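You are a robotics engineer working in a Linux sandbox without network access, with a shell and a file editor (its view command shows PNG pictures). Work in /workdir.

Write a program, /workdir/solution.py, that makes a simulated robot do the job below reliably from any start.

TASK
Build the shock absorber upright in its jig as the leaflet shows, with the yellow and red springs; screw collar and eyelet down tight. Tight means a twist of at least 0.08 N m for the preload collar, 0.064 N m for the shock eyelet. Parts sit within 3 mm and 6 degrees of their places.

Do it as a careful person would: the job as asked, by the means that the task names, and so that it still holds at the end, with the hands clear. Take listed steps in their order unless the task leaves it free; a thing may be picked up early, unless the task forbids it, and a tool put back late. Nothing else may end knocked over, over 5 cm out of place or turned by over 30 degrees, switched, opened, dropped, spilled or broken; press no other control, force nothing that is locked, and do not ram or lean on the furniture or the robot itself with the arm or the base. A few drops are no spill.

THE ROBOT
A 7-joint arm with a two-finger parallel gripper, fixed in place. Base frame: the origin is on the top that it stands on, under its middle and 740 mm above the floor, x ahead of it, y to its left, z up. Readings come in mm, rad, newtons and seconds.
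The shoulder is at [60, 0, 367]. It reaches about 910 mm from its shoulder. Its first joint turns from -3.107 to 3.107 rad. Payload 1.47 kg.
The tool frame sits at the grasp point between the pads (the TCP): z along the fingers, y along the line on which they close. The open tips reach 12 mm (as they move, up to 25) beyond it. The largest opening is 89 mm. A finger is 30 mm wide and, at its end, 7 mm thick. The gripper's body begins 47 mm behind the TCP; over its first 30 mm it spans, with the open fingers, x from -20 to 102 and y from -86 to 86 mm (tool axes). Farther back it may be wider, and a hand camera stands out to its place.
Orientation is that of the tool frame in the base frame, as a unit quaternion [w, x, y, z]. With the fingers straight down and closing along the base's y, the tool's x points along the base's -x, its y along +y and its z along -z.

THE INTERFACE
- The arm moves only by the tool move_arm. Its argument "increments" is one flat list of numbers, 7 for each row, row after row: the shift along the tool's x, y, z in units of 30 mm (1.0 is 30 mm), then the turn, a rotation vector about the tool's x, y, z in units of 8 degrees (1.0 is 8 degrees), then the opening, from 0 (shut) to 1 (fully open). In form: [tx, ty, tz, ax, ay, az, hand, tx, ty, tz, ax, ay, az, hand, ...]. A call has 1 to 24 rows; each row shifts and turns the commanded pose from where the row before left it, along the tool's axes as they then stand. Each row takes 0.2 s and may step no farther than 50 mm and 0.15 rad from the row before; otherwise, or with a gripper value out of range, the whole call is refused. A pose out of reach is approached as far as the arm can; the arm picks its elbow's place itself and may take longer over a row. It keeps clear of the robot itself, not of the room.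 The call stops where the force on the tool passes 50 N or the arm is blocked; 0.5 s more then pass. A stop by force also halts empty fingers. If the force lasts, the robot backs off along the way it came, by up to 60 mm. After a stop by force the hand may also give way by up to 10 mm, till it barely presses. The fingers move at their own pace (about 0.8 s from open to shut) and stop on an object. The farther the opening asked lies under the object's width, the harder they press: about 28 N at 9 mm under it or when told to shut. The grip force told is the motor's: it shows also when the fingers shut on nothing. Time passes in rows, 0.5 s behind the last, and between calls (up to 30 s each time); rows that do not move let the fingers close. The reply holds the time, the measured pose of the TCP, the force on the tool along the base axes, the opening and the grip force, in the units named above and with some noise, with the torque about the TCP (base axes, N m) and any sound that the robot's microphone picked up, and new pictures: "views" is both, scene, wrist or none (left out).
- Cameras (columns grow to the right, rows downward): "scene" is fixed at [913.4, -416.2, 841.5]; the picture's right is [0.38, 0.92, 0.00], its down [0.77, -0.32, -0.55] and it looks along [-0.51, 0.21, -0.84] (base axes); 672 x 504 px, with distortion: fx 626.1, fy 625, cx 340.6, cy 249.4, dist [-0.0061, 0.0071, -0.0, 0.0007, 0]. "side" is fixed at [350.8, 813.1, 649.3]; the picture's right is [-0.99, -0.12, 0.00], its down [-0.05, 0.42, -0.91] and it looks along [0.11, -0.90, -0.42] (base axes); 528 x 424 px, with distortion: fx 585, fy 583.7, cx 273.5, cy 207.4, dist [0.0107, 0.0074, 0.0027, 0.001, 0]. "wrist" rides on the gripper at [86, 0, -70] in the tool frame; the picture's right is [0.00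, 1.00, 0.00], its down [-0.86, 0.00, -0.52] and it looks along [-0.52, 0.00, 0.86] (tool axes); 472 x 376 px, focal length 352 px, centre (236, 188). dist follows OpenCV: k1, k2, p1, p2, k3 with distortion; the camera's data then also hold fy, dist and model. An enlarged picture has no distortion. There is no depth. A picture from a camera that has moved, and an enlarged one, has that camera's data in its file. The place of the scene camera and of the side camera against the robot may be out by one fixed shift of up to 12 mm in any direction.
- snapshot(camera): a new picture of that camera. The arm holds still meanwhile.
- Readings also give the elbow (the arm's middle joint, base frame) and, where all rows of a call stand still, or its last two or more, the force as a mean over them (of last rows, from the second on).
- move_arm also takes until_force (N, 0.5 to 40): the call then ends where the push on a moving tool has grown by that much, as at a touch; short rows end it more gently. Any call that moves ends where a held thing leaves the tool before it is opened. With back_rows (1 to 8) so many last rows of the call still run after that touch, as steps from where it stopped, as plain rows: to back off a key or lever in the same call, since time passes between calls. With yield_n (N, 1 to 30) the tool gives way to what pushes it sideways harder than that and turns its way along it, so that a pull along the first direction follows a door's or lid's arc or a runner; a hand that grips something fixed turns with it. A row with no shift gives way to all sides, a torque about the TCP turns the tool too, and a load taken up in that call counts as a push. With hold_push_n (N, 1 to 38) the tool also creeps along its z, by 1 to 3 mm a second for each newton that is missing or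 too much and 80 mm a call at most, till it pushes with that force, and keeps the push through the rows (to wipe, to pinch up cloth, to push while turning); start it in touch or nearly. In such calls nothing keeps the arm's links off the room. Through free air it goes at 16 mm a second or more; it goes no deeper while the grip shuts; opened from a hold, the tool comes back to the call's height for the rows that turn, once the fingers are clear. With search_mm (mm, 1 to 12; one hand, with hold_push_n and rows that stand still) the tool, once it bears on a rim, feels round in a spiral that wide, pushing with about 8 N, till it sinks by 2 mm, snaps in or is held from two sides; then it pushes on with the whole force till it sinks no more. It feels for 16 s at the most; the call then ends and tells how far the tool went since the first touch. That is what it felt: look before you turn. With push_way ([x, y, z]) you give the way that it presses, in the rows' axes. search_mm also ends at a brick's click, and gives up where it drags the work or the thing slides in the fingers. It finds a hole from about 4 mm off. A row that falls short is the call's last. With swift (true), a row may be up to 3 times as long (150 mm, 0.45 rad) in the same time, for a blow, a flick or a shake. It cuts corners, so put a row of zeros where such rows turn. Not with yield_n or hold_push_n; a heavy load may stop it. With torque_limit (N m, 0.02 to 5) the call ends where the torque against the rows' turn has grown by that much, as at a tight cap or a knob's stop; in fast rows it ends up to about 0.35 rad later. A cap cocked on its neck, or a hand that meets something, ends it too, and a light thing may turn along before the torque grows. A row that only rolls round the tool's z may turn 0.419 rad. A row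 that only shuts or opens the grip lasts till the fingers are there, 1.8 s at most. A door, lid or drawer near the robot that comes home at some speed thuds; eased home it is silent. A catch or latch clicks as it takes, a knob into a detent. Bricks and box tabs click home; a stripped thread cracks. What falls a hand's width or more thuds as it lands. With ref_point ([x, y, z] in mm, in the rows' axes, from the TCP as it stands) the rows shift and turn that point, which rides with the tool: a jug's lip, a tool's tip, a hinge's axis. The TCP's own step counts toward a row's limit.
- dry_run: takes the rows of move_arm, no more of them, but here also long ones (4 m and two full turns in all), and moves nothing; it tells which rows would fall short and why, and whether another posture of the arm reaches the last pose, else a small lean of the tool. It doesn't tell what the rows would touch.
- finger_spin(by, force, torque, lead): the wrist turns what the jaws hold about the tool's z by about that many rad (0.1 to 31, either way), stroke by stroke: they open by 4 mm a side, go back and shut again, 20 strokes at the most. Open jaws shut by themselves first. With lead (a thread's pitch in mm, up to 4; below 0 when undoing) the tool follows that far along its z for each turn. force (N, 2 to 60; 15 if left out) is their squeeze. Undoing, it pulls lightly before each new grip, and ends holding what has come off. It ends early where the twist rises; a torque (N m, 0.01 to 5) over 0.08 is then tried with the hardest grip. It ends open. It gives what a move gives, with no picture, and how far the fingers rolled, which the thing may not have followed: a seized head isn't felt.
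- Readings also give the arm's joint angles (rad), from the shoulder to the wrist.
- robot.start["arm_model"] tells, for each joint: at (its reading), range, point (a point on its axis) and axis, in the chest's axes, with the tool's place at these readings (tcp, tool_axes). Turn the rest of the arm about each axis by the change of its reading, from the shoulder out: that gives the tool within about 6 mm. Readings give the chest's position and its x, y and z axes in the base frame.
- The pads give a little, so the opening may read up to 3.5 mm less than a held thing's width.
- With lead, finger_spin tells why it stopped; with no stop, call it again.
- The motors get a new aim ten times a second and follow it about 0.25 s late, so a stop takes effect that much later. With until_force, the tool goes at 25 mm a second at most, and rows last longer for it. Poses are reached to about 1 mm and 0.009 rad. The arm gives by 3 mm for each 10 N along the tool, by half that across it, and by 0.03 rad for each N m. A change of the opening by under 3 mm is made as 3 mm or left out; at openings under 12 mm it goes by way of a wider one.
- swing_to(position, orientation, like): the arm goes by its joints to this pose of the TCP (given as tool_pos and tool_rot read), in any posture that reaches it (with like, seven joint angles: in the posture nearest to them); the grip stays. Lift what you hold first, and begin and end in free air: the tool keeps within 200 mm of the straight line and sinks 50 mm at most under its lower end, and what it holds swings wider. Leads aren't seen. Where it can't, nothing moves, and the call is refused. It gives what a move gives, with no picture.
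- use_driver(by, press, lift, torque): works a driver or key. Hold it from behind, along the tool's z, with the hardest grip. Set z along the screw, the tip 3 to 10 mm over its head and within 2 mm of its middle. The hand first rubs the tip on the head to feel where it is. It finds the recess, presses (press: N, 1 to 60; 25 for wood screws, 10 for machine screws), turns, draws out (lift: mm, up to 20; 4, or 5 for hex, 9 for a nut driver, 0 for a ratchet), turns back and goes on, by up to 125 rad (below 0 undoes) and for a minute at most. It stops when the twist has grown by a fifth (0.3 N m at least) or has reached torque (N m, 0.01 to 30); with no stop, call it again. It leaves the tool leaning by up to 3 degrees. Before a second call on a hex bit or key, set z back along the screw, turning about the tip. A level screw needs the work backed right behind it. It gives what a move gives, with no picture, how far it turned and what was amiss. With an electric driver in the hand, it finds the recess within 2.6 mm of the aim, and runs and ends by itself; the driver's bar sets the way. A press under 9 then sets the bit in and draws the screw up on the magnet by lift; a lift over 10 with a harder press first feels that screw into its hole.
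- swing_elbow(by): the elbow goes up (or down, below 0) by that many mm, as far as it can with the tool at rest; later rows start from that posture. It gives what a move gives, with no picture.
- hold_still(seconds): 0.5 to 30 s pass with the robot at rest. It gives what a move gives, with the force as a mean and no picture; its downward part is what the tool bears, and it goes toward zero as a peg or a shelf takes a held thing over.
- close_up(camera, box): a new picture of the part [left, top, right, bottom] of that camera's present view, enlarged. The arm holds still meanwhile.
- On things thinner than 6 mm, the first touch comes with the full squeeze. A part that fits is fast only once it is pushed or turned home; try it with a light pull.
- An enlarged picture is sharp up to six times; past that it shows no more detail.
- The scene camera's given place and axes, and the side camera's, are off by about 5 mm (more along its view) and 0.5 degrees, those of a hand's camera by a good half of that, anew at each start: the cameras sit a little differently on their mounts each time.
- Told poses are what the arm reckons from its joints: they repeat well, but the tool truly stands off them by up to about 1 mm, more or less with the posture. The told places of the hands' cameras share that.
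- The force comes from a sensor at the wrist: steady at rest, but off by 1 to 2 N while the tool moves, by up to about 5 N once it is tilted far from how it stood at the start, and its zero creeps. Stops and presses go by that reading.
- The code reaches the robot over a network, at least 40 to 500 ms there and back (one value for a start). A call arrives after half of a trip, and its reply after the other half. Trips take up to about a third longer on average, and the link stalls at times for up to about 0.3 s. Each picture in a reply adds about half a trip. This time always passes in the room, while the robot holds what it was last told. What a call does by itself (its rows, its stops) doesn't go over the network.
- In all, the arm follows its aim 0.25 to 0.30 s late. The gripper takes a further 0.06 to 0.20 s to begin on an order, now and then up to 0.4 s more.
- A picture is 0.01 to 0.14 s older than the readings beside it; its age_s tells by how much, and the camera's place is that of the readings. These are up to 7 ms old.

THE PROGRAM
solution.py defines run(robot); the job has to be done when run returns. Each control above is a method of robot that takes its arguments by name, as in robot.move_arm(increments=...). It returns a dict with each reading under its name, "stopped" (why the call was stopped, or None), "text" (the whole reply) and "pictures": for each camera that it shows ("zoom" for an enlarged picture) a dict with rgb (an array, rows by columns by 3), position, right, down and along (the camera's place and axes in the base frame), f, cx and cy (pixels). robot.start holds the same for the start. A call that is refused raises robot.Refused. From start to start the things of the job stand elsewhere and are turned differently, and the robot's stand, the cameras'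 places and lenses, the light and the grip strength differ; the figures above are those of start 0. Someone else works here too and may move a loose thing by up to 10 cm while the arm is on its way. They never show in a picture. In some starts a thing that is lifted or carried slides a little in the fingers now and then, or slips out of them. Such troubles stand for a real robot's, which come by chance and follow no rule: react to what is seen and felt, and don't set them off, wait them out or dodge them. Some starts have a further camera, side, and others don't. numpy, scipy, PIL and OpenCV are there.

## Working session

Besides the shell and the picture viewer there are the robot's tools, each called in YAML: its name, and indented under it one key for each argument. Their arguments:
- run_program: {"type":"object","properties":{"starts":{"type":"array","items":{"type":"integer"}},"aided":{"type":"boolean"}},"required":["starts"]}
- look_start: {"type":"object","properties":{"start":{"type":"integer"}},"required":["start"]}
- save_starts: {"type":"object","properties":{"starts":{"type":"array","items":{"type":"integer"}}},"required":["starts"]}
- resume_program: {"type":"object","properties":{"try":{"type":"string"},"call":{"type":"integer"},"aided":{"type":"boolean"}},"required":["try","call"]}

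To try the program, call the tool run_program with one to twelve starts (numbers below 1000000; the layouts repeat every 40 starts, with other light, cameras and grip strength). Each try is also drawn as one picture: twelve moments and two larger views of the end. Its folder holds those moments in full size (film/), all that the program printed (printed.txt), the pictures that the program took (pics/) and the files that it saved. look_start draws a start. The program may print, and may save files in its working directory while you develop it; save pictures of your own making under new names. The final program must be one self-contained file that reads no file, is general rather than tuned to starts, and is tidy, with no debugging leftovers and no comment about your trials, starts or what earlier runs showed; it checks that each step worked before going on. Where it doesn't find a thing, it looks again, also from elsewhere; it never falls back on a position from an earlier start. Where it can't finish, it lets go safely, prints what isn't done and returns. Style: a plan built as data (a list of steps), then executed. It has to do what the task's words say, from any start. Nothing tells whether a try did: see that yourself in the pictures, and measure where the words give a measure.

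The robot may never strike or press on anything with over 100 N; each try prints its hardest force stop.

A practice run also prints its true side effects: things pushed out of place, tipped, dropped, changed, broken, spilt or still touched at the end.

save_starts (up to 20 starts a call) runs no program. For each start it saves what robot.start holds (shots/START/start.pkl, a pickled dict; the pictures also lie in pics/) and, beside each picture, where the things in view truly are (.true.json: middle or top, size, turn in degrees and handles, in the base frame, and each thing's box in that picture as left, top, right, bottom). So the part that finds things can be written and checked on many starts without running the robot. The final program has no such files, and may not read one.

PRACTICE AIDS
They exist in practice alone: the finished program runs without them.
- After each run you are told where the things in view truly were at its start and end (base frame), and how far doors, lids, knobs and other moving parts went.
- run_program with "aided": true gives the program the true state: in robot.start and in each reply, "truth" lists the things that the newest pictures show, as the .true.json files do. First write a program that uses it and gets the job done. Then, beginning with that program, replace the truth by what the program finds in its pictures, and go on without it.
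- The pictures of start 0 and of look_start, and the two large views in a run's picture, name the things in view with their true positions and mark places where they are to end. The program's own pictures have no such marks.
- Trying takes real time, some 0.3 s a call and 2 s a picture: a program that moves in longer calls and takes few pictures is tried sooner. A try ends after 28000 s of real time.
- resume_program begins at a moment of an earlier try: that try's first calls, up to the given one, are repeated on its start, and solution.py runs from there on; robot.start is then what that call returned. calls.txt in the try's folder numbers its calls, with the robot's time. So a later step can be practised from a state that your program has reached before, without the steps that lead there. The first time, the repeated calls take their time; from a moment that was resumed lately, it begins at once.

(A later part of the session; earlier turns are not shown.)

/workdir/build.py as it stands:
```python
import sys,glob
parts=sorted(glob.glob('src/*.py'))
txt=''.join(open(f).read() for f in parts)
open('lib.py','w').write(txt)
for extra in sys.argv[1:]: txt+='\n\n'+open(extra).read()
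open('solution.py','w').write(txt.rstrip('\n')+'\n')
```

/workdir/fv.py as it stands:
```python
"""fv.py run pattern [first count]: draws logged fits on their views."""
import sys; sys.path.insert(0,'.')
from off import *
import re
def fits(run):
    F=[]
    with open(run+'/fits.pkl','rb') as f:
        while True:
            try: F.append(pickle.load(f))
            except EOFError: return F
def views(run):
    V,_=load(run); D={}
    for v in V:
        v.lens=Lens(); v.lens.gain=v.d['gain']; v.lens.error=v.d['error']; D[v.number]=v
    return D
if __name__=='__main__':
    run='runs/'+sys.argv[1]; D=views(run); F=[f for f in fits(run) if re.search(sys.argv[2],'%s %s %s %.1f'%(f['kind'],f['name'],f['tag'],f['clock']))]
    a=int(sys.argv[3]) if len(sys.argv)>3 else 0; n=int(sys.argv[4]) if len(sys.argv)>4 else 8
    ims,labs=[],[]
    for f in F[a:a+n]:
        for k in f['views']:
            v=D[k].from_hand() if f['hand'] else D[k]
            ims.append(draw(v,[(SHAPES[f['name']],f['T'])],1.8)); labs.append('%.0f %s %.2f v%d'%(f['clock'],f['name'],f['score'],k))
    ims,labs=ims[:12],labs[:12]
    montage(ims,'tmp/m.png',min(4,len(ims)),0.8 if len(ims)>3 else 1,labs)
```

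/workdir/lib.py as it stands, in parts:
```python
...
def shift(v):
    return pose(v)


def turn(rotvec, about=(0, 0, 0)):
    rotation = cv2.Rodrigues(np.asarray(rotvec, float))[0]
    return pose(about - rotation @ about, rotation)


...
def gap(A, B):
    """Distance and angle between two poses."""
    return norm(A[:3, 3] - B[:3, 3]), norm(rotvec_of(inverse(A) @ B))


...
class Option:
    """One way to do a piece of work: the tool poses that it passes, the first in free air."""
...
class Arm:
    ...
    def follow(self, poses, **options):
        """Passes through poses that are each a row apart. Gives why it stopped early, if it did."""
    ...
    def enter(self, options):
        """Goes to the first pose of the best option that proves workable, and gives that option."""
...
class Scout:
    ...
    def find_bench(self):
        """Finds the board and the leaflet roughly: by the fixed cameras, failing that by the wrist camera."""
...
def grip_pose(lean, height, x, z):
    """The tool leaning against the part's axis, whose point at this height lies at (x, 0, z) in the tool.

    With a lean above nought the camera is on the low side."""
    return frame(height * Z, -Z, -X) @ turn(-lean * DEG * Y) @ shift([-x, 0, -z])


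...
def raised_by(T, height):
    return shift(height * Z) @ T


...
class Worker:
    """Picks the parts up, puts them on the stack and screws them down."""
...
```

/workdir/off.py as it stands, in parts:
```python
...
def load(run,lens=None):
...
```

View /workdir/runs/027_start5/leaf.png

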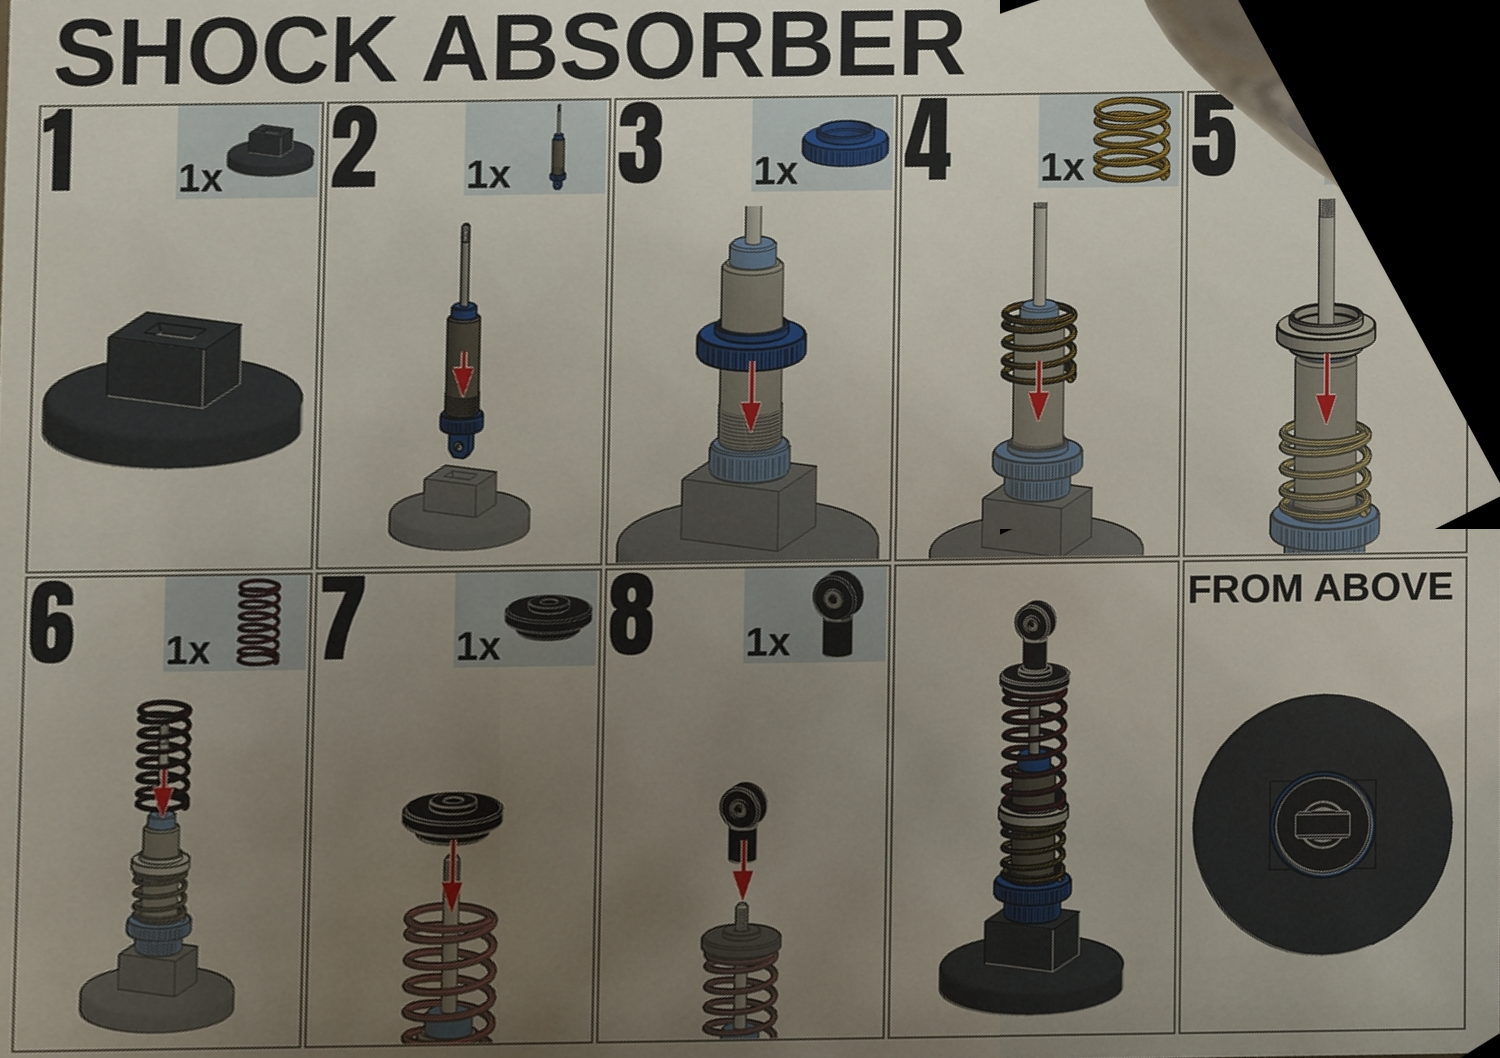

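```bash
cd /workdir; cat > lg.sh <<'E'
#!/bin/bash
# lg.sh run [from] [to]: the log without the raw calls
sed -n "/${2:-.}/,/${3:-END}/p" runs/$1/log.txt | grep -v -E "^ *[0-9.]+ +(${HIDE:-#|view|dry|twist})" | grep -v -E '>> (measure_in_hand|confirm|ways_to|measure_base)' | sed -e 's/ax\[/[/; s/, /,/g; s/^ *//; s/  */ /g' | cut -c1-${W:-170}
E
HIDE='view|dry' W=190 ./lg.sh 025_start7 assemble:eyelet | head -70; python3 - <<'E'
import sys; sys.path.insert(0,'.')
import pickle
with open('runs/025_start0/views.pkl','rb') as f:
    for i in range(45): d=pickle.load(f)
print(d['truth']['body'])
E
```

```text
695.8 >> assemble:eyelet
699.1 #495 swing 0 [410.2,156.1,190.2] F [1.1,0.4,0.8] T [-0.05,0.15,0.0] w 88.9 q [0.22,0.05,0.19,2.39,0.04,0.86,1.36] 
700.5 #496 swing 0 [287.1,203.4,129.4] F [0.8,0.5,0.1] T [-0.07,0.12,0.01] w 88.9 q [0.7,-0.09,0.04,2.85,-0.14,0.37,1.4] 
701.2 #497 move_ 1 [286.9,203.4,129.2] F [0.88,0.41,0.2] T [-0.04,0.12,0.01] w 88.9 q [0.7,-0.09,0.04,2.85,-0.14,0.37,1.4] 
703.5 #499 swing 0 [267.2,240.0,127.2] F [0.3,0.3,0.0] T [-0.04,0.07,0.01] w 88.9 q [0.76,-0.04,0.15,2.79,-0.6,0.41,0.83] 
704.3 #500 move_ 1 [267.3,240.0,127.2] F [0.62,0.28,0.11] T [-0.01,0.1,0.01] w 88.9 q [0.76,-0.04,0.15,2.79,-0.6,0.41,0.83] 
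704.3 rec eyelet 0.94 [271.6,212.6,14.8] [0.754,-0.649,-0.097] yaw49.2 1.0s TRUE [272.0,213.0,14.0] tilt94 yaw49.0
704.3 options 1 0.1s
704.3 >> pick:eyelet
707.6 #502 move_ 2 [267.3,240.0,127.1] F [0.66,0.31,0.12] T [0.01,0.11,0.01] w 36.5 q [0.76,-0.04,0.15,2.79,-0.6,0.41,0.83] 
710.4 #503 swing 0 [276.2,190.8,109.5] F [0.9,0.4,1.1] T [0.0,0.13,0.01] w 36.5 q [0.34,0.04,0.36,2.73,0.06,0.56,-0.87] 
713.1 #504 swing 0 [279.9,204.7,115.0] F [1.8,0.5,1.1] T [-0.12,0.17,0.12] w 36.5 q [-0.03,0.12,0.52,2.68,0.72,0.7,-2.58] 
713.9 #505 move_ 1 [280.0,204.7,115.1] F [1.74,0.58,0.95] T [-0.14,0.18,0.12] w 36.5 q [-0.03,0.12,0.52,2.68,0.72,0.7,-2.58] 
713.9 entered cost 2.01 of 1 last [280.3,204.8,40.2] [-0.381,0.337,-0.861] yaw139.5 x [-0.65,0.56,0.51] [(0.25,65),37]
715.0 #507 move_ 2 [280.0,204.7,115.1] F [1.78,0.59,0.93] T [-0.1,0.14,0.09] w 36.5 q [-0.03,0.12,0.52,2.68,0.72,0.7,-2.58] 
715.0 fit eyelet 0.91 [271.0,214.0,14.8] [0.754,-0.649,-0.097] yaw49.2 d [-0.57,1.37,0.0] r [-0.0,-0.0,0.0] TRUE [272.0,213.0,14.0] tilt94 yaw49.0
718.4 #509 move_ 13 {'until_force': 7} [279.6,206.0,54.3] F [1.9,0.1,1.0] T [-0.05,0.19,0.1] w 36.5 q [-0.07,0.4,0.55,2.64,0.69,0.46,-2.63] 
720.5 #510 move_ 8 {'until_force': 7} [279.9,205.9,40.0] F [2.2,0.0,1.4] T [-0.07,0.22,0.11] w 36.5 q [-0.07,0.46,0.54,2.63,0.69,0.41,-2.64] 
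722.0 #511 move_ 2 [279.9,205.9,39.9] F [1.87,0.06,1.18] T [-0.05,0.19,0.09] w 0.0 q [-0.06,0.46,0.54,2.62,0.68,0.41,-2.64] 
723.3 #512 move_ 2 [279.9,205.9,39.9] F [1.84,0.05,1.24] T [-0.07,0.17,0.1] w 36.9 q [-0.06,0.46,0.54,2.62,0.68,0.41,-2.64] 
724.5 #513 move_ 3 [279.7,206.0,115.7] F [1.9,0.5,1.2] T [-0.12,0.2,0.11] w 36.9 q [-0.12,0.12,0.6,2.68,0.7,0.69,-2.57] 
724.5 !! pick the fingers did not close on the eyelet as they should
724.5 !! assemble the fingers did not close on the eyelet as they should
724.5 >> recover:
725.8 #514 move_ 3 [279.7,205.9,115.3] F [1.81,0.44,1.03] T [-0.12,0.2,0.12] w 36.9 q [-0.12,0.13,0.6,2.68,0.7,0.7,-2.57] 
726.9 #515 move_ 2 [279.7,205.9,115.2] F [1.8,0.43,1.01] T [-0.08,0.18,0.1] w 50.2 q [-0.12,0.13,0.6,2.68,0.7,0.7,-2.57] 
728.5 #516 move_ 5 [279.7,205.9,259.8] F [1.8,0.5,1.1] T [-0.12,0.17,0.11] w 50.2 q [-0.11,-0.37,0.51,2.59,0.67,1.26,-2.43] 
728.5 >> survey:
730.4 #517 swing 0 [259.4,124.3,310.3] F [2.1,0.2,0.9] T [-0.03,0.25,0.03] w 50.2 q [0.44,-0.56,-0.08,2.58,0.18,1.42,-2.27] 
731.2 #518 move_ 1 [259.5,124.4,310.2] F [1.99,0.24,0.82] T [-0.03,0.24,0.03] w 50.2 q [0.44,-0.56,-0.08,2.58,0.18,1.42,-2.26] 
733.0 #520 swing 0 [236.1,252.5,310.3] F [1.5,-0.1,0.6] T [0.01,0.19,0.04] w 50.2 q [0.82,-0.47,-0.07,2.54,0.31,1.19,-1.99] 
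733.8 #521 move_ 1 [236.4,252.1,310.5] F [1.68,-0.01,0.63] T [-0.04,0.23,0.05] w 50.2 q [0.82,-0.48,-0.07,2.55,0.31,1.19,-1.99] 
736.6 #523 swing 0 [425.2,252.7,311.1] F [1.1,0.5,0.7] T [-0.09,0.15,0.05] w 50.2 q [0.52,0.07,-0.06,2.0,0.3,1.28,-2.27] 
738.2 #524 move_ 1 [426.3,252.9,311.3] F [1.41,0.44,0.67] T [-0.09,0.2,0.06] w 50.2 q [0.52,0.07,-0.06,1.99,0.3,1.28,-2.27] 
740.4 #526 swing 0 [607.0,257.1,310.0] F [0.7,0.6,0.1] T [-0.09,0.11,0.06] w 50.2 q [0.3,0.32,0.06,1.76,0.38,0.89,-1.47] 
741.2 #527 move_ 1 [606.8,257.2,310.4] F [0.44,0.46,0.14] T [-0.06,0.09,0.05] w 50.2 q [0.3,0.32,0.06,1.76,0.38,0.88,-1.47] 
743.6 #529 swing 0 [637.6,116.2,311.3] F [0.6,-0.1,0.2] T [0.02,0.1,0.04] w 50.2 q [0.04,0.39,0.06,1.61,0.34,1.14,-1.63] 
745.2 #530 move_ 1 [637.6,116.2,311.3] F [0.59,0.01,0.25] T [0.0,0.09,0.04] w 50.2 q [0.04,0.39,0.06,1.61,0.34,1.14,-1.63] 
747.3 #532 swing 0 [478.2,106.8,309.7] F [0.8,-0.1,0.3] T [0.02,0.12,0.06] w 50.2 q [0.01,-0.06,0.06,2.18,0.42,1.12,-1.66] 
748.1 #533 move_ 1 [478.8,106.8,310.0] F [0.92,0.0,0.18] T [0.02,0.15,0.07] w 50.2 q [0.01,-0.06,0.06,2.18,0.42,1.13,-1.66] 
748.1 rec jig 0.59 [447.7,126.0,28.5] [-0.001,0.001,1.0] yaw-1.0 0.5s TRUE [450.0,125.0,28.0] tilt0 yaw180.0
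748.1 rec green spring 0.97 [238.6,100.3,46.4] [0.019,-0.006,1.0] yaw-152.3 3.4s TRUE [240.0,100.0,43.0] tilt0 yaw180.0
748.1 rec eyelet 0.00 [267.2,215.9,16.8] [0.027,-0.984,0.174] yaw-31.7 1.3s TRUE [285.0,156.0,14.0] tilt94 yaw73.0
748.1 rec eyelet 0.81 [283.6,156.1,16.5] [0.954,-0.297,-0.046] yaw72.8 1.2s TRUE [285.0,156.0,14.0] tilt94 yaw73.0
748.1 >> assemble:eyelet
758.0 #535 swing 0 [308.7,166.6,189.6] F [1.1,0.3,0.2] T [-0.05,0.15,0.03] w 50.2 q [0.48,-0.23,-0.01,2.71,0.28,0.81,-1.19] 
759.1 #536 swing 0 [309.2,166.6,129.3] F [1.8,0.0,0.5] T [0.0,0.25,0.04] w 50.2 q [0.51,-0.03,-0.01,2.74,0.38,0.59,-1.29] 
760.0 #537 move_ 1 [309.1,166.5,129.1] F [1.58,-0.09,0.42] T [0.04,0.2,0.03] w 50.2 q [0.51,-0.03,-0.01,2.74,0.38,0.59,-1.29] 
763.0 #539 swing 0 [261.1,173.0,129.0] F [1.2,0.5,-0.2] T [-0.07,0.17,-0.03] w 50.2 q [0.8,-0.11,0.0,2.82,-0.29,0.62,-2.51] 
763.8 #540 move_ 1 [261.3,173.0,129.0] F [1.16,0.53,-0.16] T [-0.09,0.14,-0.02] w 50.2 q [0.8,-0.1,0.0,2.82,-0.29,0.62,-2.51] 
763.8 rec eyelet 0.77 [284.4,155.8,14.2] [0.952,-0.298,-0.073] yaw-107.4 1.1s TRUE [285.0,156.0,14.0] tilt94 yaw73.0
763.8 options 6 1.3s
763.8 >> pick:eyelet
767.5 #542 move_ 2 [261.2,173.0,128.9] F [1.13,0.53,-0.18] T [-0.08,0.16,-0.02] w 36.9 q [0.8,-0.1,0.0,2.82,-0.29,0.62,-2.51] 
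768.7 #543 swing 0 [261.0,173.1,189.9] F [1.2,0.4,-0.4] T [-0.06,0.17,-0.02] w 36.9 q [0.82,-0.33,0.0,2.79,-0.21,0.87,-2.58] 
770.2 #544 swing 0 [268.1,132.7,174.6] F [2.2,0.4,0.7] T [-0.06,0.26,0.0] w 36.9 q [0.17,-0.14,0.31,2.66,0.18,1.03,-2.6] 
771.7 #545 swing 0 [298.8,147.8,189.8] F [2.0,0.7,1.1] T [-0.15,0.14,0.18] w 36.9 q [-0.38,0.03,0.52,2.54,0.58,1.21,-2.63] 
772.9 #546 swing 0 [298.6,148.1,114.2] F [1.9,0.6,0.9] T [-0.13,0.14,0.18] w 36.9 q [-0.45,0.31,0.6,2.54,0.49,0.93,-2.64] 
773.6 #547 move_ 1 [298.7,148.1,114.3] F [2.03,0.35,1.06] T [-0.13,0.14,0.18] w 36.9 q [-0.45,0.31,0.6,2.54,0.49,0.93,-2.64] 
773.6 entered cost 3.10 of 6 last [298.8,148.4,39.3] [-0.527,0.449,-0.722] yaw136.0 x [-0.52,0.5,0.69] [(1.25,50),37]
774.7 #549 move_ 2 [298.7,148.1,114.3] F [2.02,0.36,1.09] T [-0.12,0.13,0.15] w 36.9 q [-0.45,0.31,0.6,2.54,0.49,0.93,-2.64] 
774.7 fit eyelet 0.91 [284.7,157.1,14.2] [0.952,-0.298,-0.073] yaw-107.4 d [0.26,1.22,0.0] r [-0.0,0.0,0.0] TRUE [285.0,156.0,14.0] tilt94 yaw73.0
778.0 #551 move_ 13 {'until_force': 7} [298.9,149.0,53.7] F [1.8,0.8,1.3] T [-0.17,0.11,0.19] w 36.9 q [-0.39,0.55,0.53,2.5,0.43,0.75,-2.65] 
780.2 #552 move_ 8 {'until_force': 7} [299.2,149.1,39.8] F [1.9,0.7,1.2] T [-0.15,0.13,0.18] w 36.9 q [-0.38,0.6,0.51,2.48,0.41,0.71,-2.65] 
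781.6 #553 move_ 2 [299.2,149.0,39.8] F [1.98,0.7,1.37] T [-0.16,0.14,0.2] w 20.9 q [-0.38,0.6,0.51,2.48,0.41,0.71,-2.65] 
782.8 #554 move_ 3 [298.9,149.1,51.3] F [2.1,0.4,0.9] T [-0.11,0.16,0.17] w 20.9 q [-0.39,0.56,0.52,2.5,0.42,0.74,-2.65] 
784.4 #555 move_ 5 [299.0,149.1,114.1] F [2.0,0.7,0.9] T [-0.14,0.15,0.18] w 20.9 q [-0.46,0.32,0.61,2.54,0.49,0.93,-2.63] 
784.4 fit eyelet 0.90 [-6.5,-3.4,29.4] [-0.692,0.429,-0.581] yaw-110.0 d [-0.25,-0.03,-0.26] r [0.28,0.12,-0.15] TRUE [285.0,156.0,89.0] tilt95 yaw73.0
784.4 best eyelet 0.90 [-5.9,-3.5,28.9] [-0.713,0.428,-0.555] yaw-109.5 0.5s
784.4 >> put_on:eyelet
{'name': 'shock body', 'centre': [407.0, -300.0, 115.0], 'size': [30.0, 30.0, 176.0], 'yaw': 132.0, 'tilt': 0, 'foot_top_z': [27.0, 203.0]}
```

```bash
cd /workdir; HIDE='view|dry' W=190 ./lg.sh 025_start7 '784.4 >> put_on' | grep -v swing | cut -c1-150 | head -60; python3 fv.py 025_start7 '(eyelet measure_in_hand|measure_base:eyelet)' 0 12
```

```text
784.4 >> put_on:eyelet
793.6 #560 move_ 1 [448.0,99.2,259.5] F [0.66,0.87,0.9] T [-0.21,0.05,0.14] w 20.9 q [-0.2,0.2,0.02,2.17,0.8,1.43,1.21] 
793.6 entered cost 0.92 of 2 last [448.1,100.0,226.0] [-0.262,0.777,-0.573] yaw-118.3 x [-0.34,-0.63,-0.7] []
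795.1 #563 move_ 4 [397.2,60.0,270.0] F [0.7,0.8,0.8] T [-0.16,0.05,0.13] w 20.9 q [-0.27,0.07,-0.04,2.3,0.73,1.5,1.14] 
796.9 #566 move_ 5 [497.8,59.0,269.7] F [0.9,0.9,0.4] T [-0.13,0.08,0.17] w 20.9 q [-0.24,0.35,-0.01,1.93,0.76,1.54,1.23] 
798.0 #568 move_ 2 [447.9,99.1,260.4] F [0.4,0.5,0.8] T [-0.15,0.02,0.11] w 20.9 q [-0.2,0.2,0.01,2.17,0.8,1.43,1.21] 
798.0 fit body 0.41 [445.6,121.4,115.7] [-0.001,-0.018,1.0] yaw179.0 d [-0.22,-6.52,0.03] r [0.41,0.07,0.0] TRUE [450.0,125.0,115.0] tilt0 yaw-2.0
798.9 #569 move_ 1 [448.0,92.0,250.7] F [0.7,1.1,0.8] T [-0.2,0.04,0.15] w 20.9 q [-0.21,0.23,0.01,2.16,0.8,1.44,1.18] 
798.9 fit eyelet 0.87 [-6.5,-3.5,29.4] [-0.706,0.427,-0.565] yaw-110.0 d [-0.0,-0.13,-0.07] r [0.21,1.12,0.31] TRUE [446.0,118.0,237.0] tilt0 yaw178.0
798.9 best eyelet 0.85 [-6.4,-3.7,29.8] [-0.758,0.425,-0.495] yaw-109.9 0.5s
800.5 #571 move_ 2 [447.8,91.6,240.4] F [0.8,1.0,0.6] T [-0.15,0.07,0.16] w 20.9 q [-0.22,0.26,0.01,2.17,0.82,1.43,1.15] 
801.5 #572 move_ 2 [447.3,92.9,240.6] F [0.9,0.7,1.1] T [-0.19,0.05,0.15] w 20.9 q [-0.21,0.26,0.01,2.18,0.82,1.42,1.15] 
802.5 #573 move_ 2 [448.1,91.7,239.4] F [1.0,0.6,1.0] T [-0.16,0.07,0.16] w 20.9 q [-0.22,0.26,0.01,2.17,0.82,1.43,1.15] 
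803.3 #574 move_ 1 [448.2,91.8,239.5] F [0.83,0.66,0.91] T [-0.17,0.07,0.16] w 20.9 q [-0.21,0.26,0.01,2.17,0.82,1.43,1.15] 
805.6 #575 move_ 14 {'until_force': 5} [448.8,92.1,234.0] F [0.3,0.8,1.8] T [-0.16,0.03,0.12] w 20.9 q [-0.21,0.28,0.01,2.17,0.82,1.42,1.13] stopped i
806.6 #576 move_ 2 [448.1,92.3,238.3] F [0.6,1.0,1.1] T [-0.21,0.03,0.13] w 20.9 q [-0.22,0.27,0.01,2.17,0.82,1.42,1.14] 
806.6 fit eyelet 0.83 [-6.3,-3.7,29.6] [-0.72,0.428,-0.546] yaw-110.0 d [0.19,-0.13,0.23] r [0.44,1.28,0.33] TRUE [446.0,118.0,225.0] tilt2 yaw178.0
806.6 best eyelet 0.83 [-6.9,-3.7,30.3] [-0.724,0.425,-0.543] yaw-109.5 0.5s
808.0 #578 move_ 1 [447.3,91.7,237.8] F [0.8,0.7,1.1] T [-0.19,0.04,0.14] w 20.9 q [-0.22,0.27,0.0,2.17,0.83,1.44,1.12] 
810.1 #579 move_ 12 {'until_force': 5} [447.5,91.7,233.3] F [0.6,0.3,2.6] T [-0.16,0.02,0.13] w 20.9 q [-0.22,0.29,0.0,2.17,0.83,1.43,1.11] stopped in
811.1 #580 move_ 2 [447.4,91.9,236.9] F [0.7,0.5,1.1] T [-0.18,0.04,0.12] w 20.9 q [-0.22,0.28,0.0,2.17,0.83,1.43,1.12] 
811.1 fit eyelet 0.81 [-6.4,-3.6,29.5] [-0.735,0.428,-0.526] yaw-110.1 d [-0.08,0.01,-0.07] r [0.41,1.3,0.29] TRUE [445.0,118.0,225.0] tilt3 yaw178.0
811.1 best eyelet 0.83 [-6.3,-3.8,29.6] [-0.762,0.425,-0.488] yaw-109.4 0.5s
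812.5 #582 move_ 1 [447.3,92.1,236.2] F [0.7,0.7,1.1] T [-0.2,0.04,0.13] w 20.9 q [-0.23,0.29,0.0,2.17,0.84,1.44,1.11] 
814.3 #583 move_ 12 {'until_force': 5} [447.6,92.8,232.7] F [0.4,0.3,2.0] T [-0.18,0.02,0.09] w 20.9 q [-0.23,0.3,0.0,2.17,0.85,1.44,1.1] stopped in r
815.3 #584 move_ 2 [447.5,92.9,237.0] F [0.3,0.8,1.2] T [-0.2,0.01,0.09] w 20.9 q [-0.23,0.28,0.0,2.17,0.84,1.44,1.11] 
815.3 fit eyelet 0.84 [-6.3,-3.6,29.6] [-0.752,0.428,-0.501] yaw-110.4 d [0.04,0.05,0.09] r [0.32,1.78,0.21] TRUE [445.0,120.0,225.0] tilt4 yaw177.0
815.3 best eyelet 0.85 [-6.6,-3.6,29.9] [-0.751,0.426,-0.506] yaw-109.6 0.4s
816.7 #586 move_ 1 [446.6,90.4,235.6] F [0.8,0.7,1.2] T [-0.2,0.04,0.15] w 20.9 q [-0.24,0.31,0.0,2.16,0.86,1.47,1.08] 
818.6 #587 move_ 12 {'until_force': 5} [447.0,90.5,231.5] F [0.4,0.7,2.6] T [-0.18,0.03,0.15] w 20.9 q [-0.24,0.32,0.0,2.16,0.86,1.46,1.07] stopped in
819.6 #588 move_ 2 [446.9,90.2,235.3] F [0.4,0.8,1.1] T [-0.19,0.01,0.1] w 20.9 q [-0.24,0.31,0.0,2.16,0.86,1.47,1.08] 
819.6 fit eyelet 0.85 [-6.3,-3.6,29.7] [-0.752,0.428,-0.502] yaw-110.3 d [0.02,-0.01,0.08] r [0.18,-0.16,0.11] TRUE [445.0,118.0,224.0] tilt6 yaw178.0
819.6 best eyelet 0.85 [-6.6,-3.6,30.0] [-0.751,0.426,-0.504] yaw-109.8 0.5s
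821.0 #590 move_ 1 [446.9,91.3,236.5] F [0.4,0.6,0.9] T [-0.15,0.02,0.09] w 20.9 q [-0.24,0.3,0.0,2.16,0.86,1.47,1.08] 
823.0 #591 move_ 12 {'until_force': 5} [447.2,91.4,231.5] F [0.6,0.5,1.9] T [-0.15,0.06,0.16] w 20.9 q [-0.24,0.32,0.0,2.16,0.86,1.46,1.07] stopped in
824.0 #592 move_ 2 [446.5,91.2,235.7] F [0.6,1.0,1.2] T [-0.22,0.03,0.14] w 20.9 q [-0.24,0.3,0.0,2.16,0.86,1.47,1.08] 
824.0 fit eyelet 0.86 [-6.3,-3.8,29.7] [-0.751,0.426,-0.504] yaw-110.0 d [-0.03,-0.2,-0.0] r [0.18,-0.25,0.23] TRUE [444.0,118.0,225.0] tilt6 yaw178.0
824.0 best eyelet 0.87 [-6.5,-3.9,29.8] [-0.756,0.421,-0.502] yaw-108.8 0.4s
825.4 #594 move_ 1 [447.8,90.5,235.4] F [0.8,0.9,1.0] T [-0.18,0.03,0.14] w 20.9 q [-0.24,0.31,0.0,2.15,0.85,1.47,1.09] 
827.4 #595 move_ 12 {'until_force': 5} [448.4,90.3,231.4] F [0.9,0.9,1.5] T [-0.15,0.04,0.13] w 20.9 q [-0.24,0.32,0.0,2.15,0.85,1.47,1.08] stopped in
828.4 #596 move_ 2 [447.8,90.5,235.8] F [1.0,0.6,1.0] T [-0.18,0.05,0.16] w 20.9 q [-0.24,0.31,0.0,2.15,0.85,1.47,1.09] 
828.4 fit eyelet 0.85 [-6.5,-3.8,29.6] [-0.752,0.428,-0.501] yaw-110.0 d [-0.14,0.04,-0.08] r [0.2,0.1,0.01] TRUE [446.0,118.0,224.0] tilt6 yaw178.0
828.4 best eyelet 0.86 [-6.6,-3.9,29.7] [-0.757,0.419,-0.502] yaw-108.3 0.5s
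829.7 #598 move_ 1 [447.0,93.6,235.5] F [0.8,0.6,1.0] T [-0.17,0.04,0.13] w 20.9 q [-0.23,0.3,0.0,2.16,0.85,1.46,1.09] 
831.6 #599 move_ 12 {'until_force': 5} [447.1,93.6,232.1] F [0.7,0.7,2.9] T [-0.22,0.04,0.18] w 20.9 q [-0.23,0.31,0.0,2.16,0.85,1.46,1.08] stopped in
832.6 #600 move_ 2 [446.9,93.3,235.3] F [0.8,0.6,0.9] T [-0.16,0.06,0.14] w 20.9 q [-0.23,0.3,0.0,2.16,0.85,1.46,1.09] 
832.6 fit eyelet 0.84 [-6.3,-3.7,29.9] [-0.756,0.43,-0.494] yaw-110.3 d [0.21,0.08,0.25] r [0.11,0.46,-0.09] TRUE [445.0,121.0,224.0] tilt6 yaw178.0
832.6 best eyelet 0.85 [-6.5,-3.8,30.1] [-0.761,0.424,-0.491] yaw-109.0 0.5s
834.2 #602 move_ 2 [448.4,89.0,235.4] F [0.6,0.9,0.9] T [-0.18,0.03,0.13] w 20.9 q [-0.25,0.32,0.0,2.14,0.86,1.48,1.08] 
837.2 #603 move_ 12 {'until_force': 5} [447.5,89.1,221.0] F [0.2,0.8,1.2] T [-0.22,0.0,0.09] w 20.9 q [-0.24,0.35,0.0,2.15,0.86,1.46,1.05] 
838.4 #604 move_ 2 [447.5,89.1,220.9] F [0.56,0.85,1.35] T [-0.25,0.02,0.14] w 33.4 q [-0.24,0.35,0.0,2.15,0.86,1.46,1.05] 
839.6 #605 move_ 3 [447.5,88.8,255.3] F [0.7,0.6,0.8] T [-0.13,0.05,0.12] w 33.4 q [-0.25,0.28,-0.0,2.14,0.85,1.52,1.11] 
841.2 #606 move_ 2 [447.6,88.5,255.3] F [0.88,0.61,1.07] T [-0.16,0.04,0.14] w 88.9 q [-0.25,0.28,-0.0,2.14,0.85,1.52,1.11] 
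843.8 #608 move_ 1 [445.3,57.7,308.9] F [0.19,0.38,0.07] T [-0.08,0.02,0.03] w 88.9 q [-0.04,-0.25,0.02,2.38,0.39,1.05,1.35] 
846.9 #611 move_ 1 [497.0,87.7,309.1] F [1.04,0.23,0.68] T [-0.02,0.13,0.04] w 88.9 q [0.04,0.14,0.06,1.9,0.19,1.37,0.56] 
846.9 rec eyelet 0.00 [447.3,117.7,211.9] [-0.154,0.186,0.97] yaw48.8 1.3s TRUE [402.0,63.0,17.0] tilt81 yaw44.0
846.9 >> search:eyelet
850.4 #614 move_ 1 [497.8,89.7,312.6] F [0.84,0.06,0.95] T [-0.05,0.07,0.02] w 88.9 q [0.04,0.14,0.06,1.89,0.19,1.38,0.57] 
853.3 #617 move_ 1 [498.0,149.8,312.5] F [1.31,0.06,0.43] T [-0.01,0.15,-0.03] w 88.9 q [0.35,0.25,0.01,1.73,-0.05,1.48,-0.15] 
853.3 rec eyelet 0.00 [445.1,117.0,214.5] [0.981,-0.196,0.011] yaw78.2 1.2s TRUE [402.0,63.0,17.0] tilt81 yaw44.0
```

View /workdir/tmp/m.png

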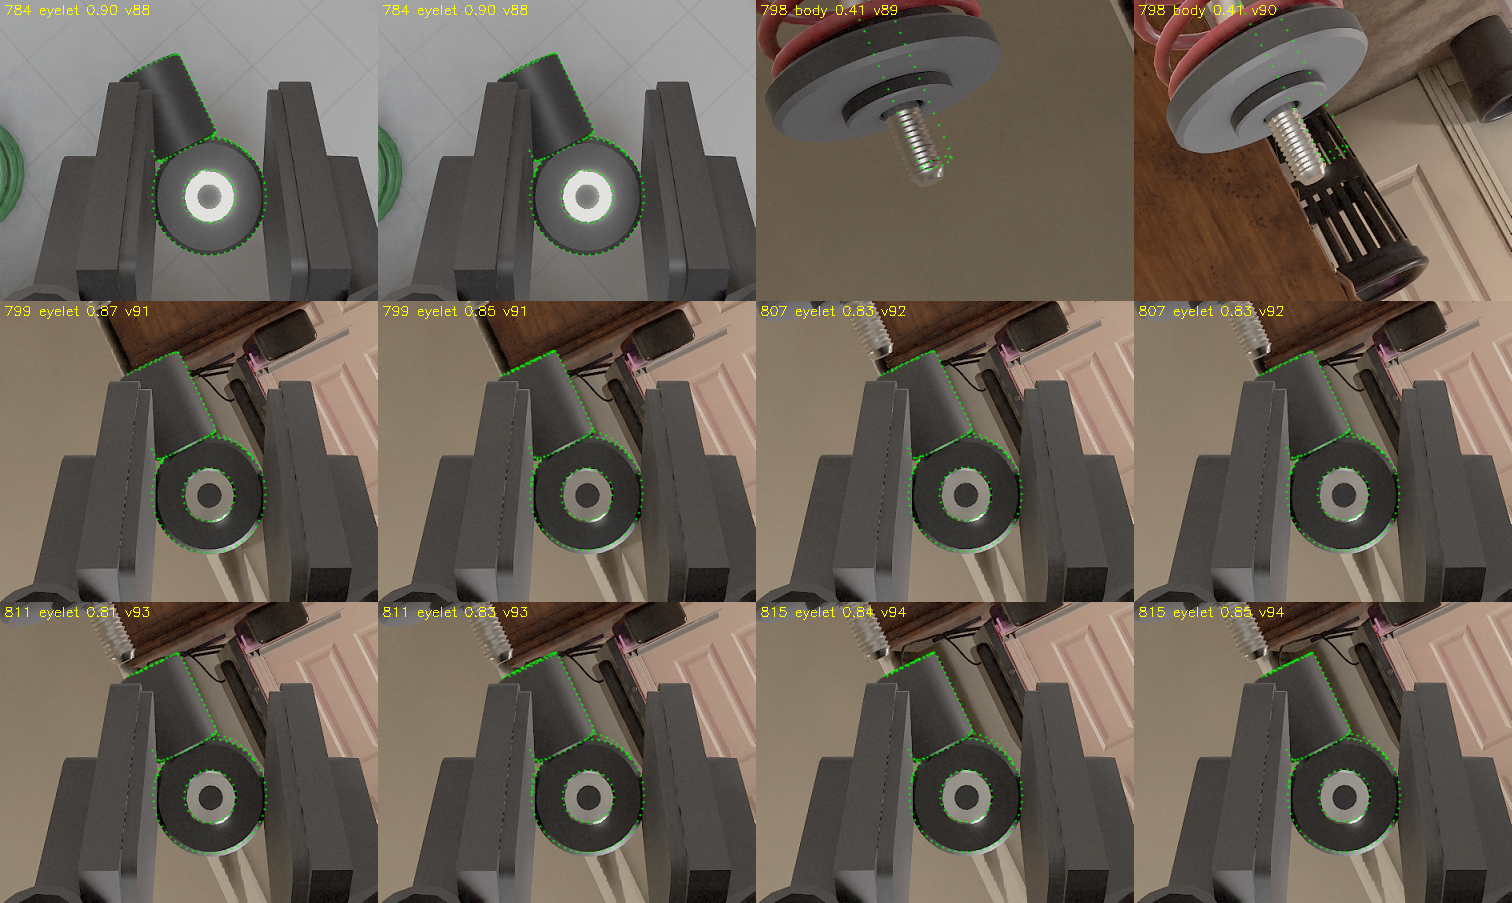

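```bash
cd /workdir; HIDE='view|dry' W=200 ./lg.sh 025_start0 '845.3 >> put_on' '870.5 ' | uniq -c | sed -e 's/F \[.*w / w /' | head -40; HIDE='view|dry' W=200 ./lg.sh 025_start0 '1039.6  best' '1062.0 ' | sed -e 's/ w .*\]/ /' | head; grep -c . runs/025_start0/log.txt; grep -E 'sound|click|thud|crack' runs/025_start*/log.txt | head
```

```text
      1 845.3 >> put_on:red spring
      1 848.9 #498 swing 0 [408.1,-188.9,310.4]  w 35.6 q [-0.08,0.42,0.19,2.05,2.1,-1.33,-0.65] 
      1 848.9 REFUSED swing_to it found no way there; nothing moved
      1 850.6 #499 swing 0 [408.4,-188.1,380.8]  w 35.6 q [-0.11,0.3,0.2,1.96,2.14,-1.42,-0.84] 
      1 850.6 REFUSED swing_to it found no way there; nothing moved
      1 852.3 #500 swing 0 [408.7,-187.9,460.2]  w 35.6 q [-0.13,0.22,0.2,1.79,2.17,-1.54,-1.05] 
      1 854.6 #501 swing 0 [492.3,-349.7,518.3]  w 35.6 q [-0.3,0.0,0.02,1.97,1.7,-0.72,-0.1] 
     18 854.6 REFUSED swing_to it found no way there; nothing moved
      1 863.9 #502 swing 0 [574.3,-390.2,543.0]  w 35.6 q [-0.43,0.0,-0.13,1.91,1.4,0.06,0.31] 
      1 865.9 #503 swing 0 [548.6,-367.2,510.7]  w 35.6 q [-0.57,0.01,-0.27,1.84,1.06,0.85,0.75] 
      1 867.9 #504 swing 0 [399.6,-309.0,459.4]  w 35.6 q [-0.71,0.02,-0.41,1.78,0.74,1.63,1.17] 
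      1 869.4 #505 swing 0 [399.6,-308.8,291.5]  w 35.6 q [-1.05,0.16,-0.03,2.08,0.79,1.29,0.9] 
      1 870.5 #506 move_ 1 [399.7,-308.9,291.3]  w 35.6 q [-1.05,0.16,-0.03,2.08,0.79,1.29,0.9] 
1039.6 best eyelet 0.87 [-6.5,-0.2,30.8] [-0.815,-0.004,-0.579] yaw91.0 0.5s
1042.0 #612 move_ 2 [424.9,-282.2,242.0] F [-0.5,-0.9,-0.3] T [0.06,-0.02,0.01]  
1043.3 #613 move_ 2 [423.4,-282.9,241.9] F [-0.4,-0.9,-0.3] T [0.05,-0.02,0.0]  
1044.6 #614 move_ 2 [424.3,-283.2,241.8] F [-0.6,-0.9,-0.4] T [0.06,-0.03,0.02]  
1045.7 #615 move_ 1 [424.4,-283.2,241.8] F [-0.54,-0.95,-0.35] T [0.06,-0.02,0.01]  
1049.4 #616 move_ 14 {'until_force': 5} [424.9,-282.3,227.3] F [-1.0,-0.6,2.3] T [0.12,0.07,0.0]  
1051.1 #617 move_ 2 [425.0,-282.5,226.2] F [-0.72,-0.9,0.3] T [0.07,-0.04,0.02]  
1052.6 #618 move_ 3 [424.6,-282.3,260.3] F [-0.7,-1.1,-0.6] T [0.05,-0.01,0.0]  
1054.5 #619 move_ 2 [424.5,-282.4,260.0] F [-0.63,-0.93,-0.34] T [0.05,-0.03,0.02]  
1056.9 #620 swing 0 [459.0,-270.6,313.1] F [-0.7,-0.9,-0.1] T [0.12,-0.09,0.02]  
1194
```

```bash
cd /workdir; HIDE='view|dry' W=260 ./lg.sh 025_start0 '761.9 >> put_on' '771.6 ' | sed -e 's/F \[.*w / w /' | head -40;  HIDE='view|dry' W=260 ./lg.sh 025_start0 '124.3 >> put_on' '184.4 ' | grep -v -E 'fit|best' | sed -e 's/ q \[[^]]*\]//' | cut -c1-140 | head -40; sed -n 1,5p runs/025_start0/calls.txt; grep -n -E '^ *(10[0-9]|11[0-9]) ' runs/025_start0/calls.txt | head -3
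```

```text
761.9 >> put_on:red spring
765.1 #455 swing 0 [287.4,-86.4,189.9]  w 36.1 q [0.44,-0.2,-0.47,2.69,-0.52,1.15,2.74] 
767.1 #456 swing 0 [399.3,-255.8,282.8]  w the measured one 
767.1 !! put_on the red spring slipped out of the fingers
767.1 !! assemble the red spring slipped out of the fingers
767.1 >> recover:
768.6 #457 move_ 3 [399.7,-252.3,281.0]  w 0.0 q [-0.16,-0.01,-0.22,2.24,-0.61,1.14,2.13] 
770.5 #458 move_ 2 [399.7,-252.3,281.0]  w 49.9 q [-0.16,-0.01,-0.22,2.24,-0.61,1.14,2.13] 
771.6 #459 move_ 1 [399.7,-252.3,281.0]  w 49.9 q [-0.16,-0.01,-0.22,2.24,-0.61,1.14,2.13] 
124.3 >> put_on:body
127.5 #70 swing 0 [620.6,-359.1,190.4] F [-0.2,0.3,-1.6] T [-0.06,-0.04,-0.01] w 23.2 
129.7 #71 swing 0 [444.5,-476.8,142.8] F [-0.1,0.0,-1.3] T [-0.01,-0.01,0.01] w 23.2 
131.9 #72 swing 0 [415.3,-312.3,190.0] F [0.2,0.1,-1.3] T [-0.03,0.01,0.03] w 23.2 
133.1 #73 swing 0 [415.6,-312.9,145.1] F [0.0,-0.6,-1.3] T [0.04,-0.01,-0.04] w 23.2 
134.2 #74 move_ 1 [415.4,-312.5,145.0] F [0.25,-0.01,-1.21] T [-0.04,0.01,0.04] w 23.2 
134.2 entered cost 0.37 of 2 last [415.2,-312.6,98.1] [-0.471,0.603,-0.644] yaw-52.0 x [0.4,-0.51,-0.77] []
136.6 #77 move_ 4 [415.7,-363.2,144.5] F [0.2,0.1,-1.3] T [-0.02,0.02,0.03] w 23.2 
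140.3 #82 move_ 5 [467.1,-297.3,155.3] F [0.2,0.1,-1.2] T [-0.03,0.01,0.03] w 23.2 
142.2 #84 move_ 2 [415.2,-311.9,145.4] F [0.5,0.1,-1.2] T [-0.03,0.03,0.05] w 23.2 
143.4 #85 move_ 1 [414.4,-312.1,137.6] F [0.1,0.1,-1.2] T [-0.03,0.01,0.03] w 23.2 
146.4 #87 move_ 3 [418.9,-319.0,130.4] F [0.1,0.1,-1.4] T [-0.02,0.0,0.03] w 23.2 
147.7 #88 move_ 2 [419.0,-319.5,130.8] F [0.3,0.1,-1.1] T [-0.04,0.01,0.05] w 23.2 
149.0 #89 move_ 2 [418.2,-319.0,130.9] F [0.4,-0.1,-1.1] T [-0.03,0.02,0.05] w 23.2 
150.1 #90 move_ 1 [418.2,-319.1,130.6] F [0.31,-0.06,-1.19] T [-0.01,0.03,0.04] w 23.2 
152.2 #91 move_ 12 {'until_force': 5} [417.5,-318.9,123.0] F [0.4,0.0,0.3] T [0.02,0.05,0.04] w 23.2 stopped in row 6: the force on the tool
153.4 #92 move_ 2 [418.1,-318.8,126.5] F [0.3,0.0,-1.1] T [-0.04,0.01,0.04] w 23.2 
156.3 #94 move_ 2 [418.1,-318.8,127.0] F [0.2,0.1,-1.3] T [-0.02,0.02,0.05] w 23.2 
158.0 #95 move_ 11 {'until_force': 5} [418.2,-318.6,123.0] F [0.3,-0.1,0.1] T [0.0,0.03,0.04] w 23.2 stopped in row 4: the force on the tool
159.3 #96 move_ 2 [418.2,-318.0,126.6] F [0.2,0.1,-1.3] T [-0.02,0.02,0.04] w 23.2 
162.0 #98 move_ 1 [418.1,-319.5,126.9] F [0.1,0.0,-1.3] T [0.0,0.01,0.03] w 23.2 
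163.6 #99 move_ 11 {'until_force': 5} [418.3,-318.8,122.8] F [0.4,0.1,-0.2] T [0.03,0.0,0.0] w 23.2 stopped in row 4: the force on the tool 
164.9 #100 move_ 2 [418.0,-318.7,125.5] F [0.3,0.0,-1.5] T [0.01,0.03,0.03] w 23.2 
167.9 #102 move_ 2 [420.3,-322.1,126.4] F [0.1,0.0,-1.2] T [-0.02,-0.01,0.02] w 23.2 
171.2 #103 move_ 11 {'until_force': 5} [419.6,-320.8,103.5] F [0.2,1.0,0.7] T [0.03,0.02,0.02] w 23.2 stopped in row 11: the force on the to
172.9 #104 move_ 2 [419.6,-320.8,103.5] F [0.12,0.23,0.01] T [0.0,0.03,0.05] w 36.3 
174.6 #105 move_ 4 [419.9,-321.0,150.6] F [0.3,0.3,-0.3] T [0.01,0.06,0.06] w 36.3 
176.4 #106 move_ 2 [420.0,-321.0,150.8] F [0.2,-0.03,-0.21] T [0.02,0.05,0.04] w 88.8 
179.1 #107 swing 0 [479.6,-342.2,237.9] F [0.0,0.1,0.1] T [-0.01,-0.01,0.0] w 88.8 
180.2 #108 move_ 1 [479.6,-342.3,237.9] F [0.04,0.03,-0.14] T [0.01,0.01,0.0] w 88.8 
183.3 #110 swing 0 [404.3,-385.8,238.4] F [0.0,0.0,0.0] T [-0.01,-0.01,0.01] w 88.8 
184.4 #111 move_ 1 [404.4,-385.9,238.4] F [0.1,0.13,-0.15] T [0.0,0.01,0.02] w 88.8 
1 1.6 s move_arm
2 3.4 s move_arm
3 5.7 s swing_to
4 7.4 s swing_to
5 8.5 s move_arm
100:100 164.9 s move_arm
101:101 165.3 s close_up
102:102 167.9 s move_arm
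```

```bash
cd /workdir; HIDE='view|dry' W=260 ./lg.sh 025_start0 '1073.8 entered|1073.8  entered' END | tail -5; awk '$1>1255 && $1<1332' runs/025_start0/log.txt | awk '/#/{match($0,/q \[[^]]*\]/); q=substr($0,RSTART,RLENGTH); n=split(q,a,","); match($0,/w [0-9.]+/); printf "\n%s %s%s%s q7=%s %s", $1,$5,$6,$7,a[n], substr($0,RSTART,RLENGTH)} /twist/{printf " tw %s",$3}' | cut -c1-90 | tail -42;  awk '$1>1073 && $1<1080' runs/025_start0/log.txt | cut -c1-170
```

```text
1269.0 [407.3,-300.9,236.6] q7= -2.29] w 9.9
1270.9 [407.2,-300.9,236.5] q7= -1.82] w 9.9 tw 0.019
1272.7 [407.2,-301.1,236.5] q7= -1.36] w 9.9 tw 0.032
1274.6 [406.8,-301.2,236.5] q7= -0.91] w 9.9 tw 0.020
1276.5 [406.2,-301.5,236.5] q7= -0.46] w 9.9 tw 0.031
1278.4 [406.5,-301.3,236.5] q7= -0.02] w 9.9 tw 0.041
1280.3 [406.6,-301.3,236.5] q7= 0.44] w 9.9 tw 0.053
1282.0 [406.7,-300.9,236.3] q7= 0.43] w 26.0
1287.7 [406.7,-301.3,236.4] q7= -2.07] w 26.0
1289.0 [406.8,-301.1,236.2] q7= -2.29] w 26.0 tw 0.018
1290.7 [406.8,-300.9,237.0] q7= -2.29] w 9.9
1292.6 [406.7,-300.8,237.0] q7= -1.82] w 9.9 tw 0.028
1294.5 [406.7,-301.4,236.9] q7= -1.37] w 9.9 tw 0.069
1295.6 [406.7,-300.9,236.9] q7= -1.3] w 9.9 tw 0.051
1296.7 [406.6,-301.3,236.9] q7= -1.25] w 9.9 tw 0.078
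1297.8 [406.8,-301.0,236.8] q7= -1.18] w 9.9 tw 0.070
1298.8 [406.5,-301.3,236.9] q7= -1.13] w 9.9 tw 0.061
1299.9 [406.5,-301.4,236.9] q7= -1.07] w 9.9 tw 0.081
1301.0 [406.3,-301.4,236.9] q7= -1.01] w 9.9 tw 0.081
1302.1 [406.7,-300.9,236.9] q7= -0.95] w 9.9 tw 0.089
1303.2 [406.5,-301.0,236.9] q7= -0.88] w 9.9 tw 0.068
1304.4 [406.6,-300.8,236.9] q7= -0.82] w 9.9 tw 0.101
1305.5 [406.3,-301.0,236.9] q7= -0.77] w 9.9 tw 0.081
1306.6 [406.5,-300.8,236.9] q7= -0.7] w 9.9 tw 0.091
1307.7 [406.8,-301.0,237.1] q7= -0.65] w 9.9 tw 0.098
1308.8 [406.8,-300.9,237.1] q7= -0.59] w 9.9 tw 0.088
1310.0 [406.6,-301.0,237.1] q7= -0.52] w 9.9 tw 0.138
1311.2 [406.8,-300.9,237.1] q7= -0.47] w 9.9 tw 0.129
1312.2 [406.7,-301.1,237.1] q7= -0.41] w 9.9 tw 0.108
1313.3 [406.7,-301.0,237.1] q7= -0.35] w 9.9 tw 0.118
1314.4 [406.8,-300.9,237.1] q7= -0.29] w 9.9 tw 0.118
1315.5 [406.7,-301.2,237.1] q7= -0.23] w 9.9 tw 0.160
1316.6 [406.9,-301.0,237.1] q7= -0.17] w 9.9 tw 0.148
1317.7 [407.0,-300.9,237.0] q7= -0.11] w 9.9 tw 0.158
1318.8 [407.1,-300.9,237.0] q7= -0.05] w 9.9 tw 0.187
1319.9 [406.8,-301.1,237.0] q7= -0.09] w 9.9
1321.4 [406.9,-300.9,237.0] q7= -0.09] w 26.0
1323.0 [406.2,-301.8,296.5] q7= -0.13] w 26.0
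1325.2 [406.2,-301.5,296.2] q7= -0.13] w 88.8
1327.7 [453.4,-507.1,362.1] q7= 0.38] w 88.8
1329.7 [507.8,-471.1,409.6] q7= 0.92] w 88.8
1331.6 [354.7,-330.7,312.2] q7= 1.42] w 88.8
1073.8    #630 move_ 1  [405.8, -301.7, 296.4] F [-0.66, -0.96, -0.3] T [0.13, -0.11, 0.03] w 26.0 q [-1.17, 0.57, 0.69, 1.48, 2.78, -1.21, 0.39]   
1073.8  entered cost 1.57 of 6 last [406.8, -301.0, 236.4] ax[0.017, 0.007, -1.0] yaw-47.1 x [0.68, -0.73, 0.01] [180]
1077.5    #632 move_ 12 {'until_force': 7} [406.9, -300.7, 236.5] F [-0.7, -0.7, -0.2] T [0.1, -0.09, 0.03] w 26.0 q [-1.15, 0.62, 0.66, 1.57, 2.74, -1.07, 0.43]   
1077.5  twist 0.029
1079.4    #633 move_ 5  [407.1, -300.4, 237.2] F [-0.7, -0.9, -0.4] T [0.13, -0.1, 0.03] w 26.0 q [-1.22, 0.67, 0.78, 1.57, 2.64, -1.1, -0.02]   
1079.4  twist 0.029
```

```bash
cd /workdir; cat > dev/err.py <<'E'
def run(robot):
    w=Worker(robot); w.scout.find_bench(); a=w.arm
    J=w.world.poses['jig']; f=open('err.txt','w')
    for lean in (50,-33):
        opts=[Option(0,[shift(J[:3,3]+212*Z)@turn(k*Z)@grip_pose(lean,0,0,20)]) for k in np.arange(0,6.28,0.5)]
        G=a.enter(opts).path[0]
        for rep in range(5):
            line=''
            for dz,n in ((6,2),(4.5,1),(3,1),(1.5,1),(1.5,1),(0,2),(-3,4),(-8,6)):
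                T=raised_by(G,dz); a.follow([shift((T-a.aim)[:3,3]*(k+1)/n)@a.aim for k in range(n)])
                line+=' (%4.1f %4.1f %4.1f)'%tuple((a.tool-T)[:3,3])
            print(line,'%.2f'%np.degrees(gap(a.tool,T)[1]),file=f)
        print(file=f)
    f.close()
E
python3 build.py dev/err.py
```

```text
(no output)
```

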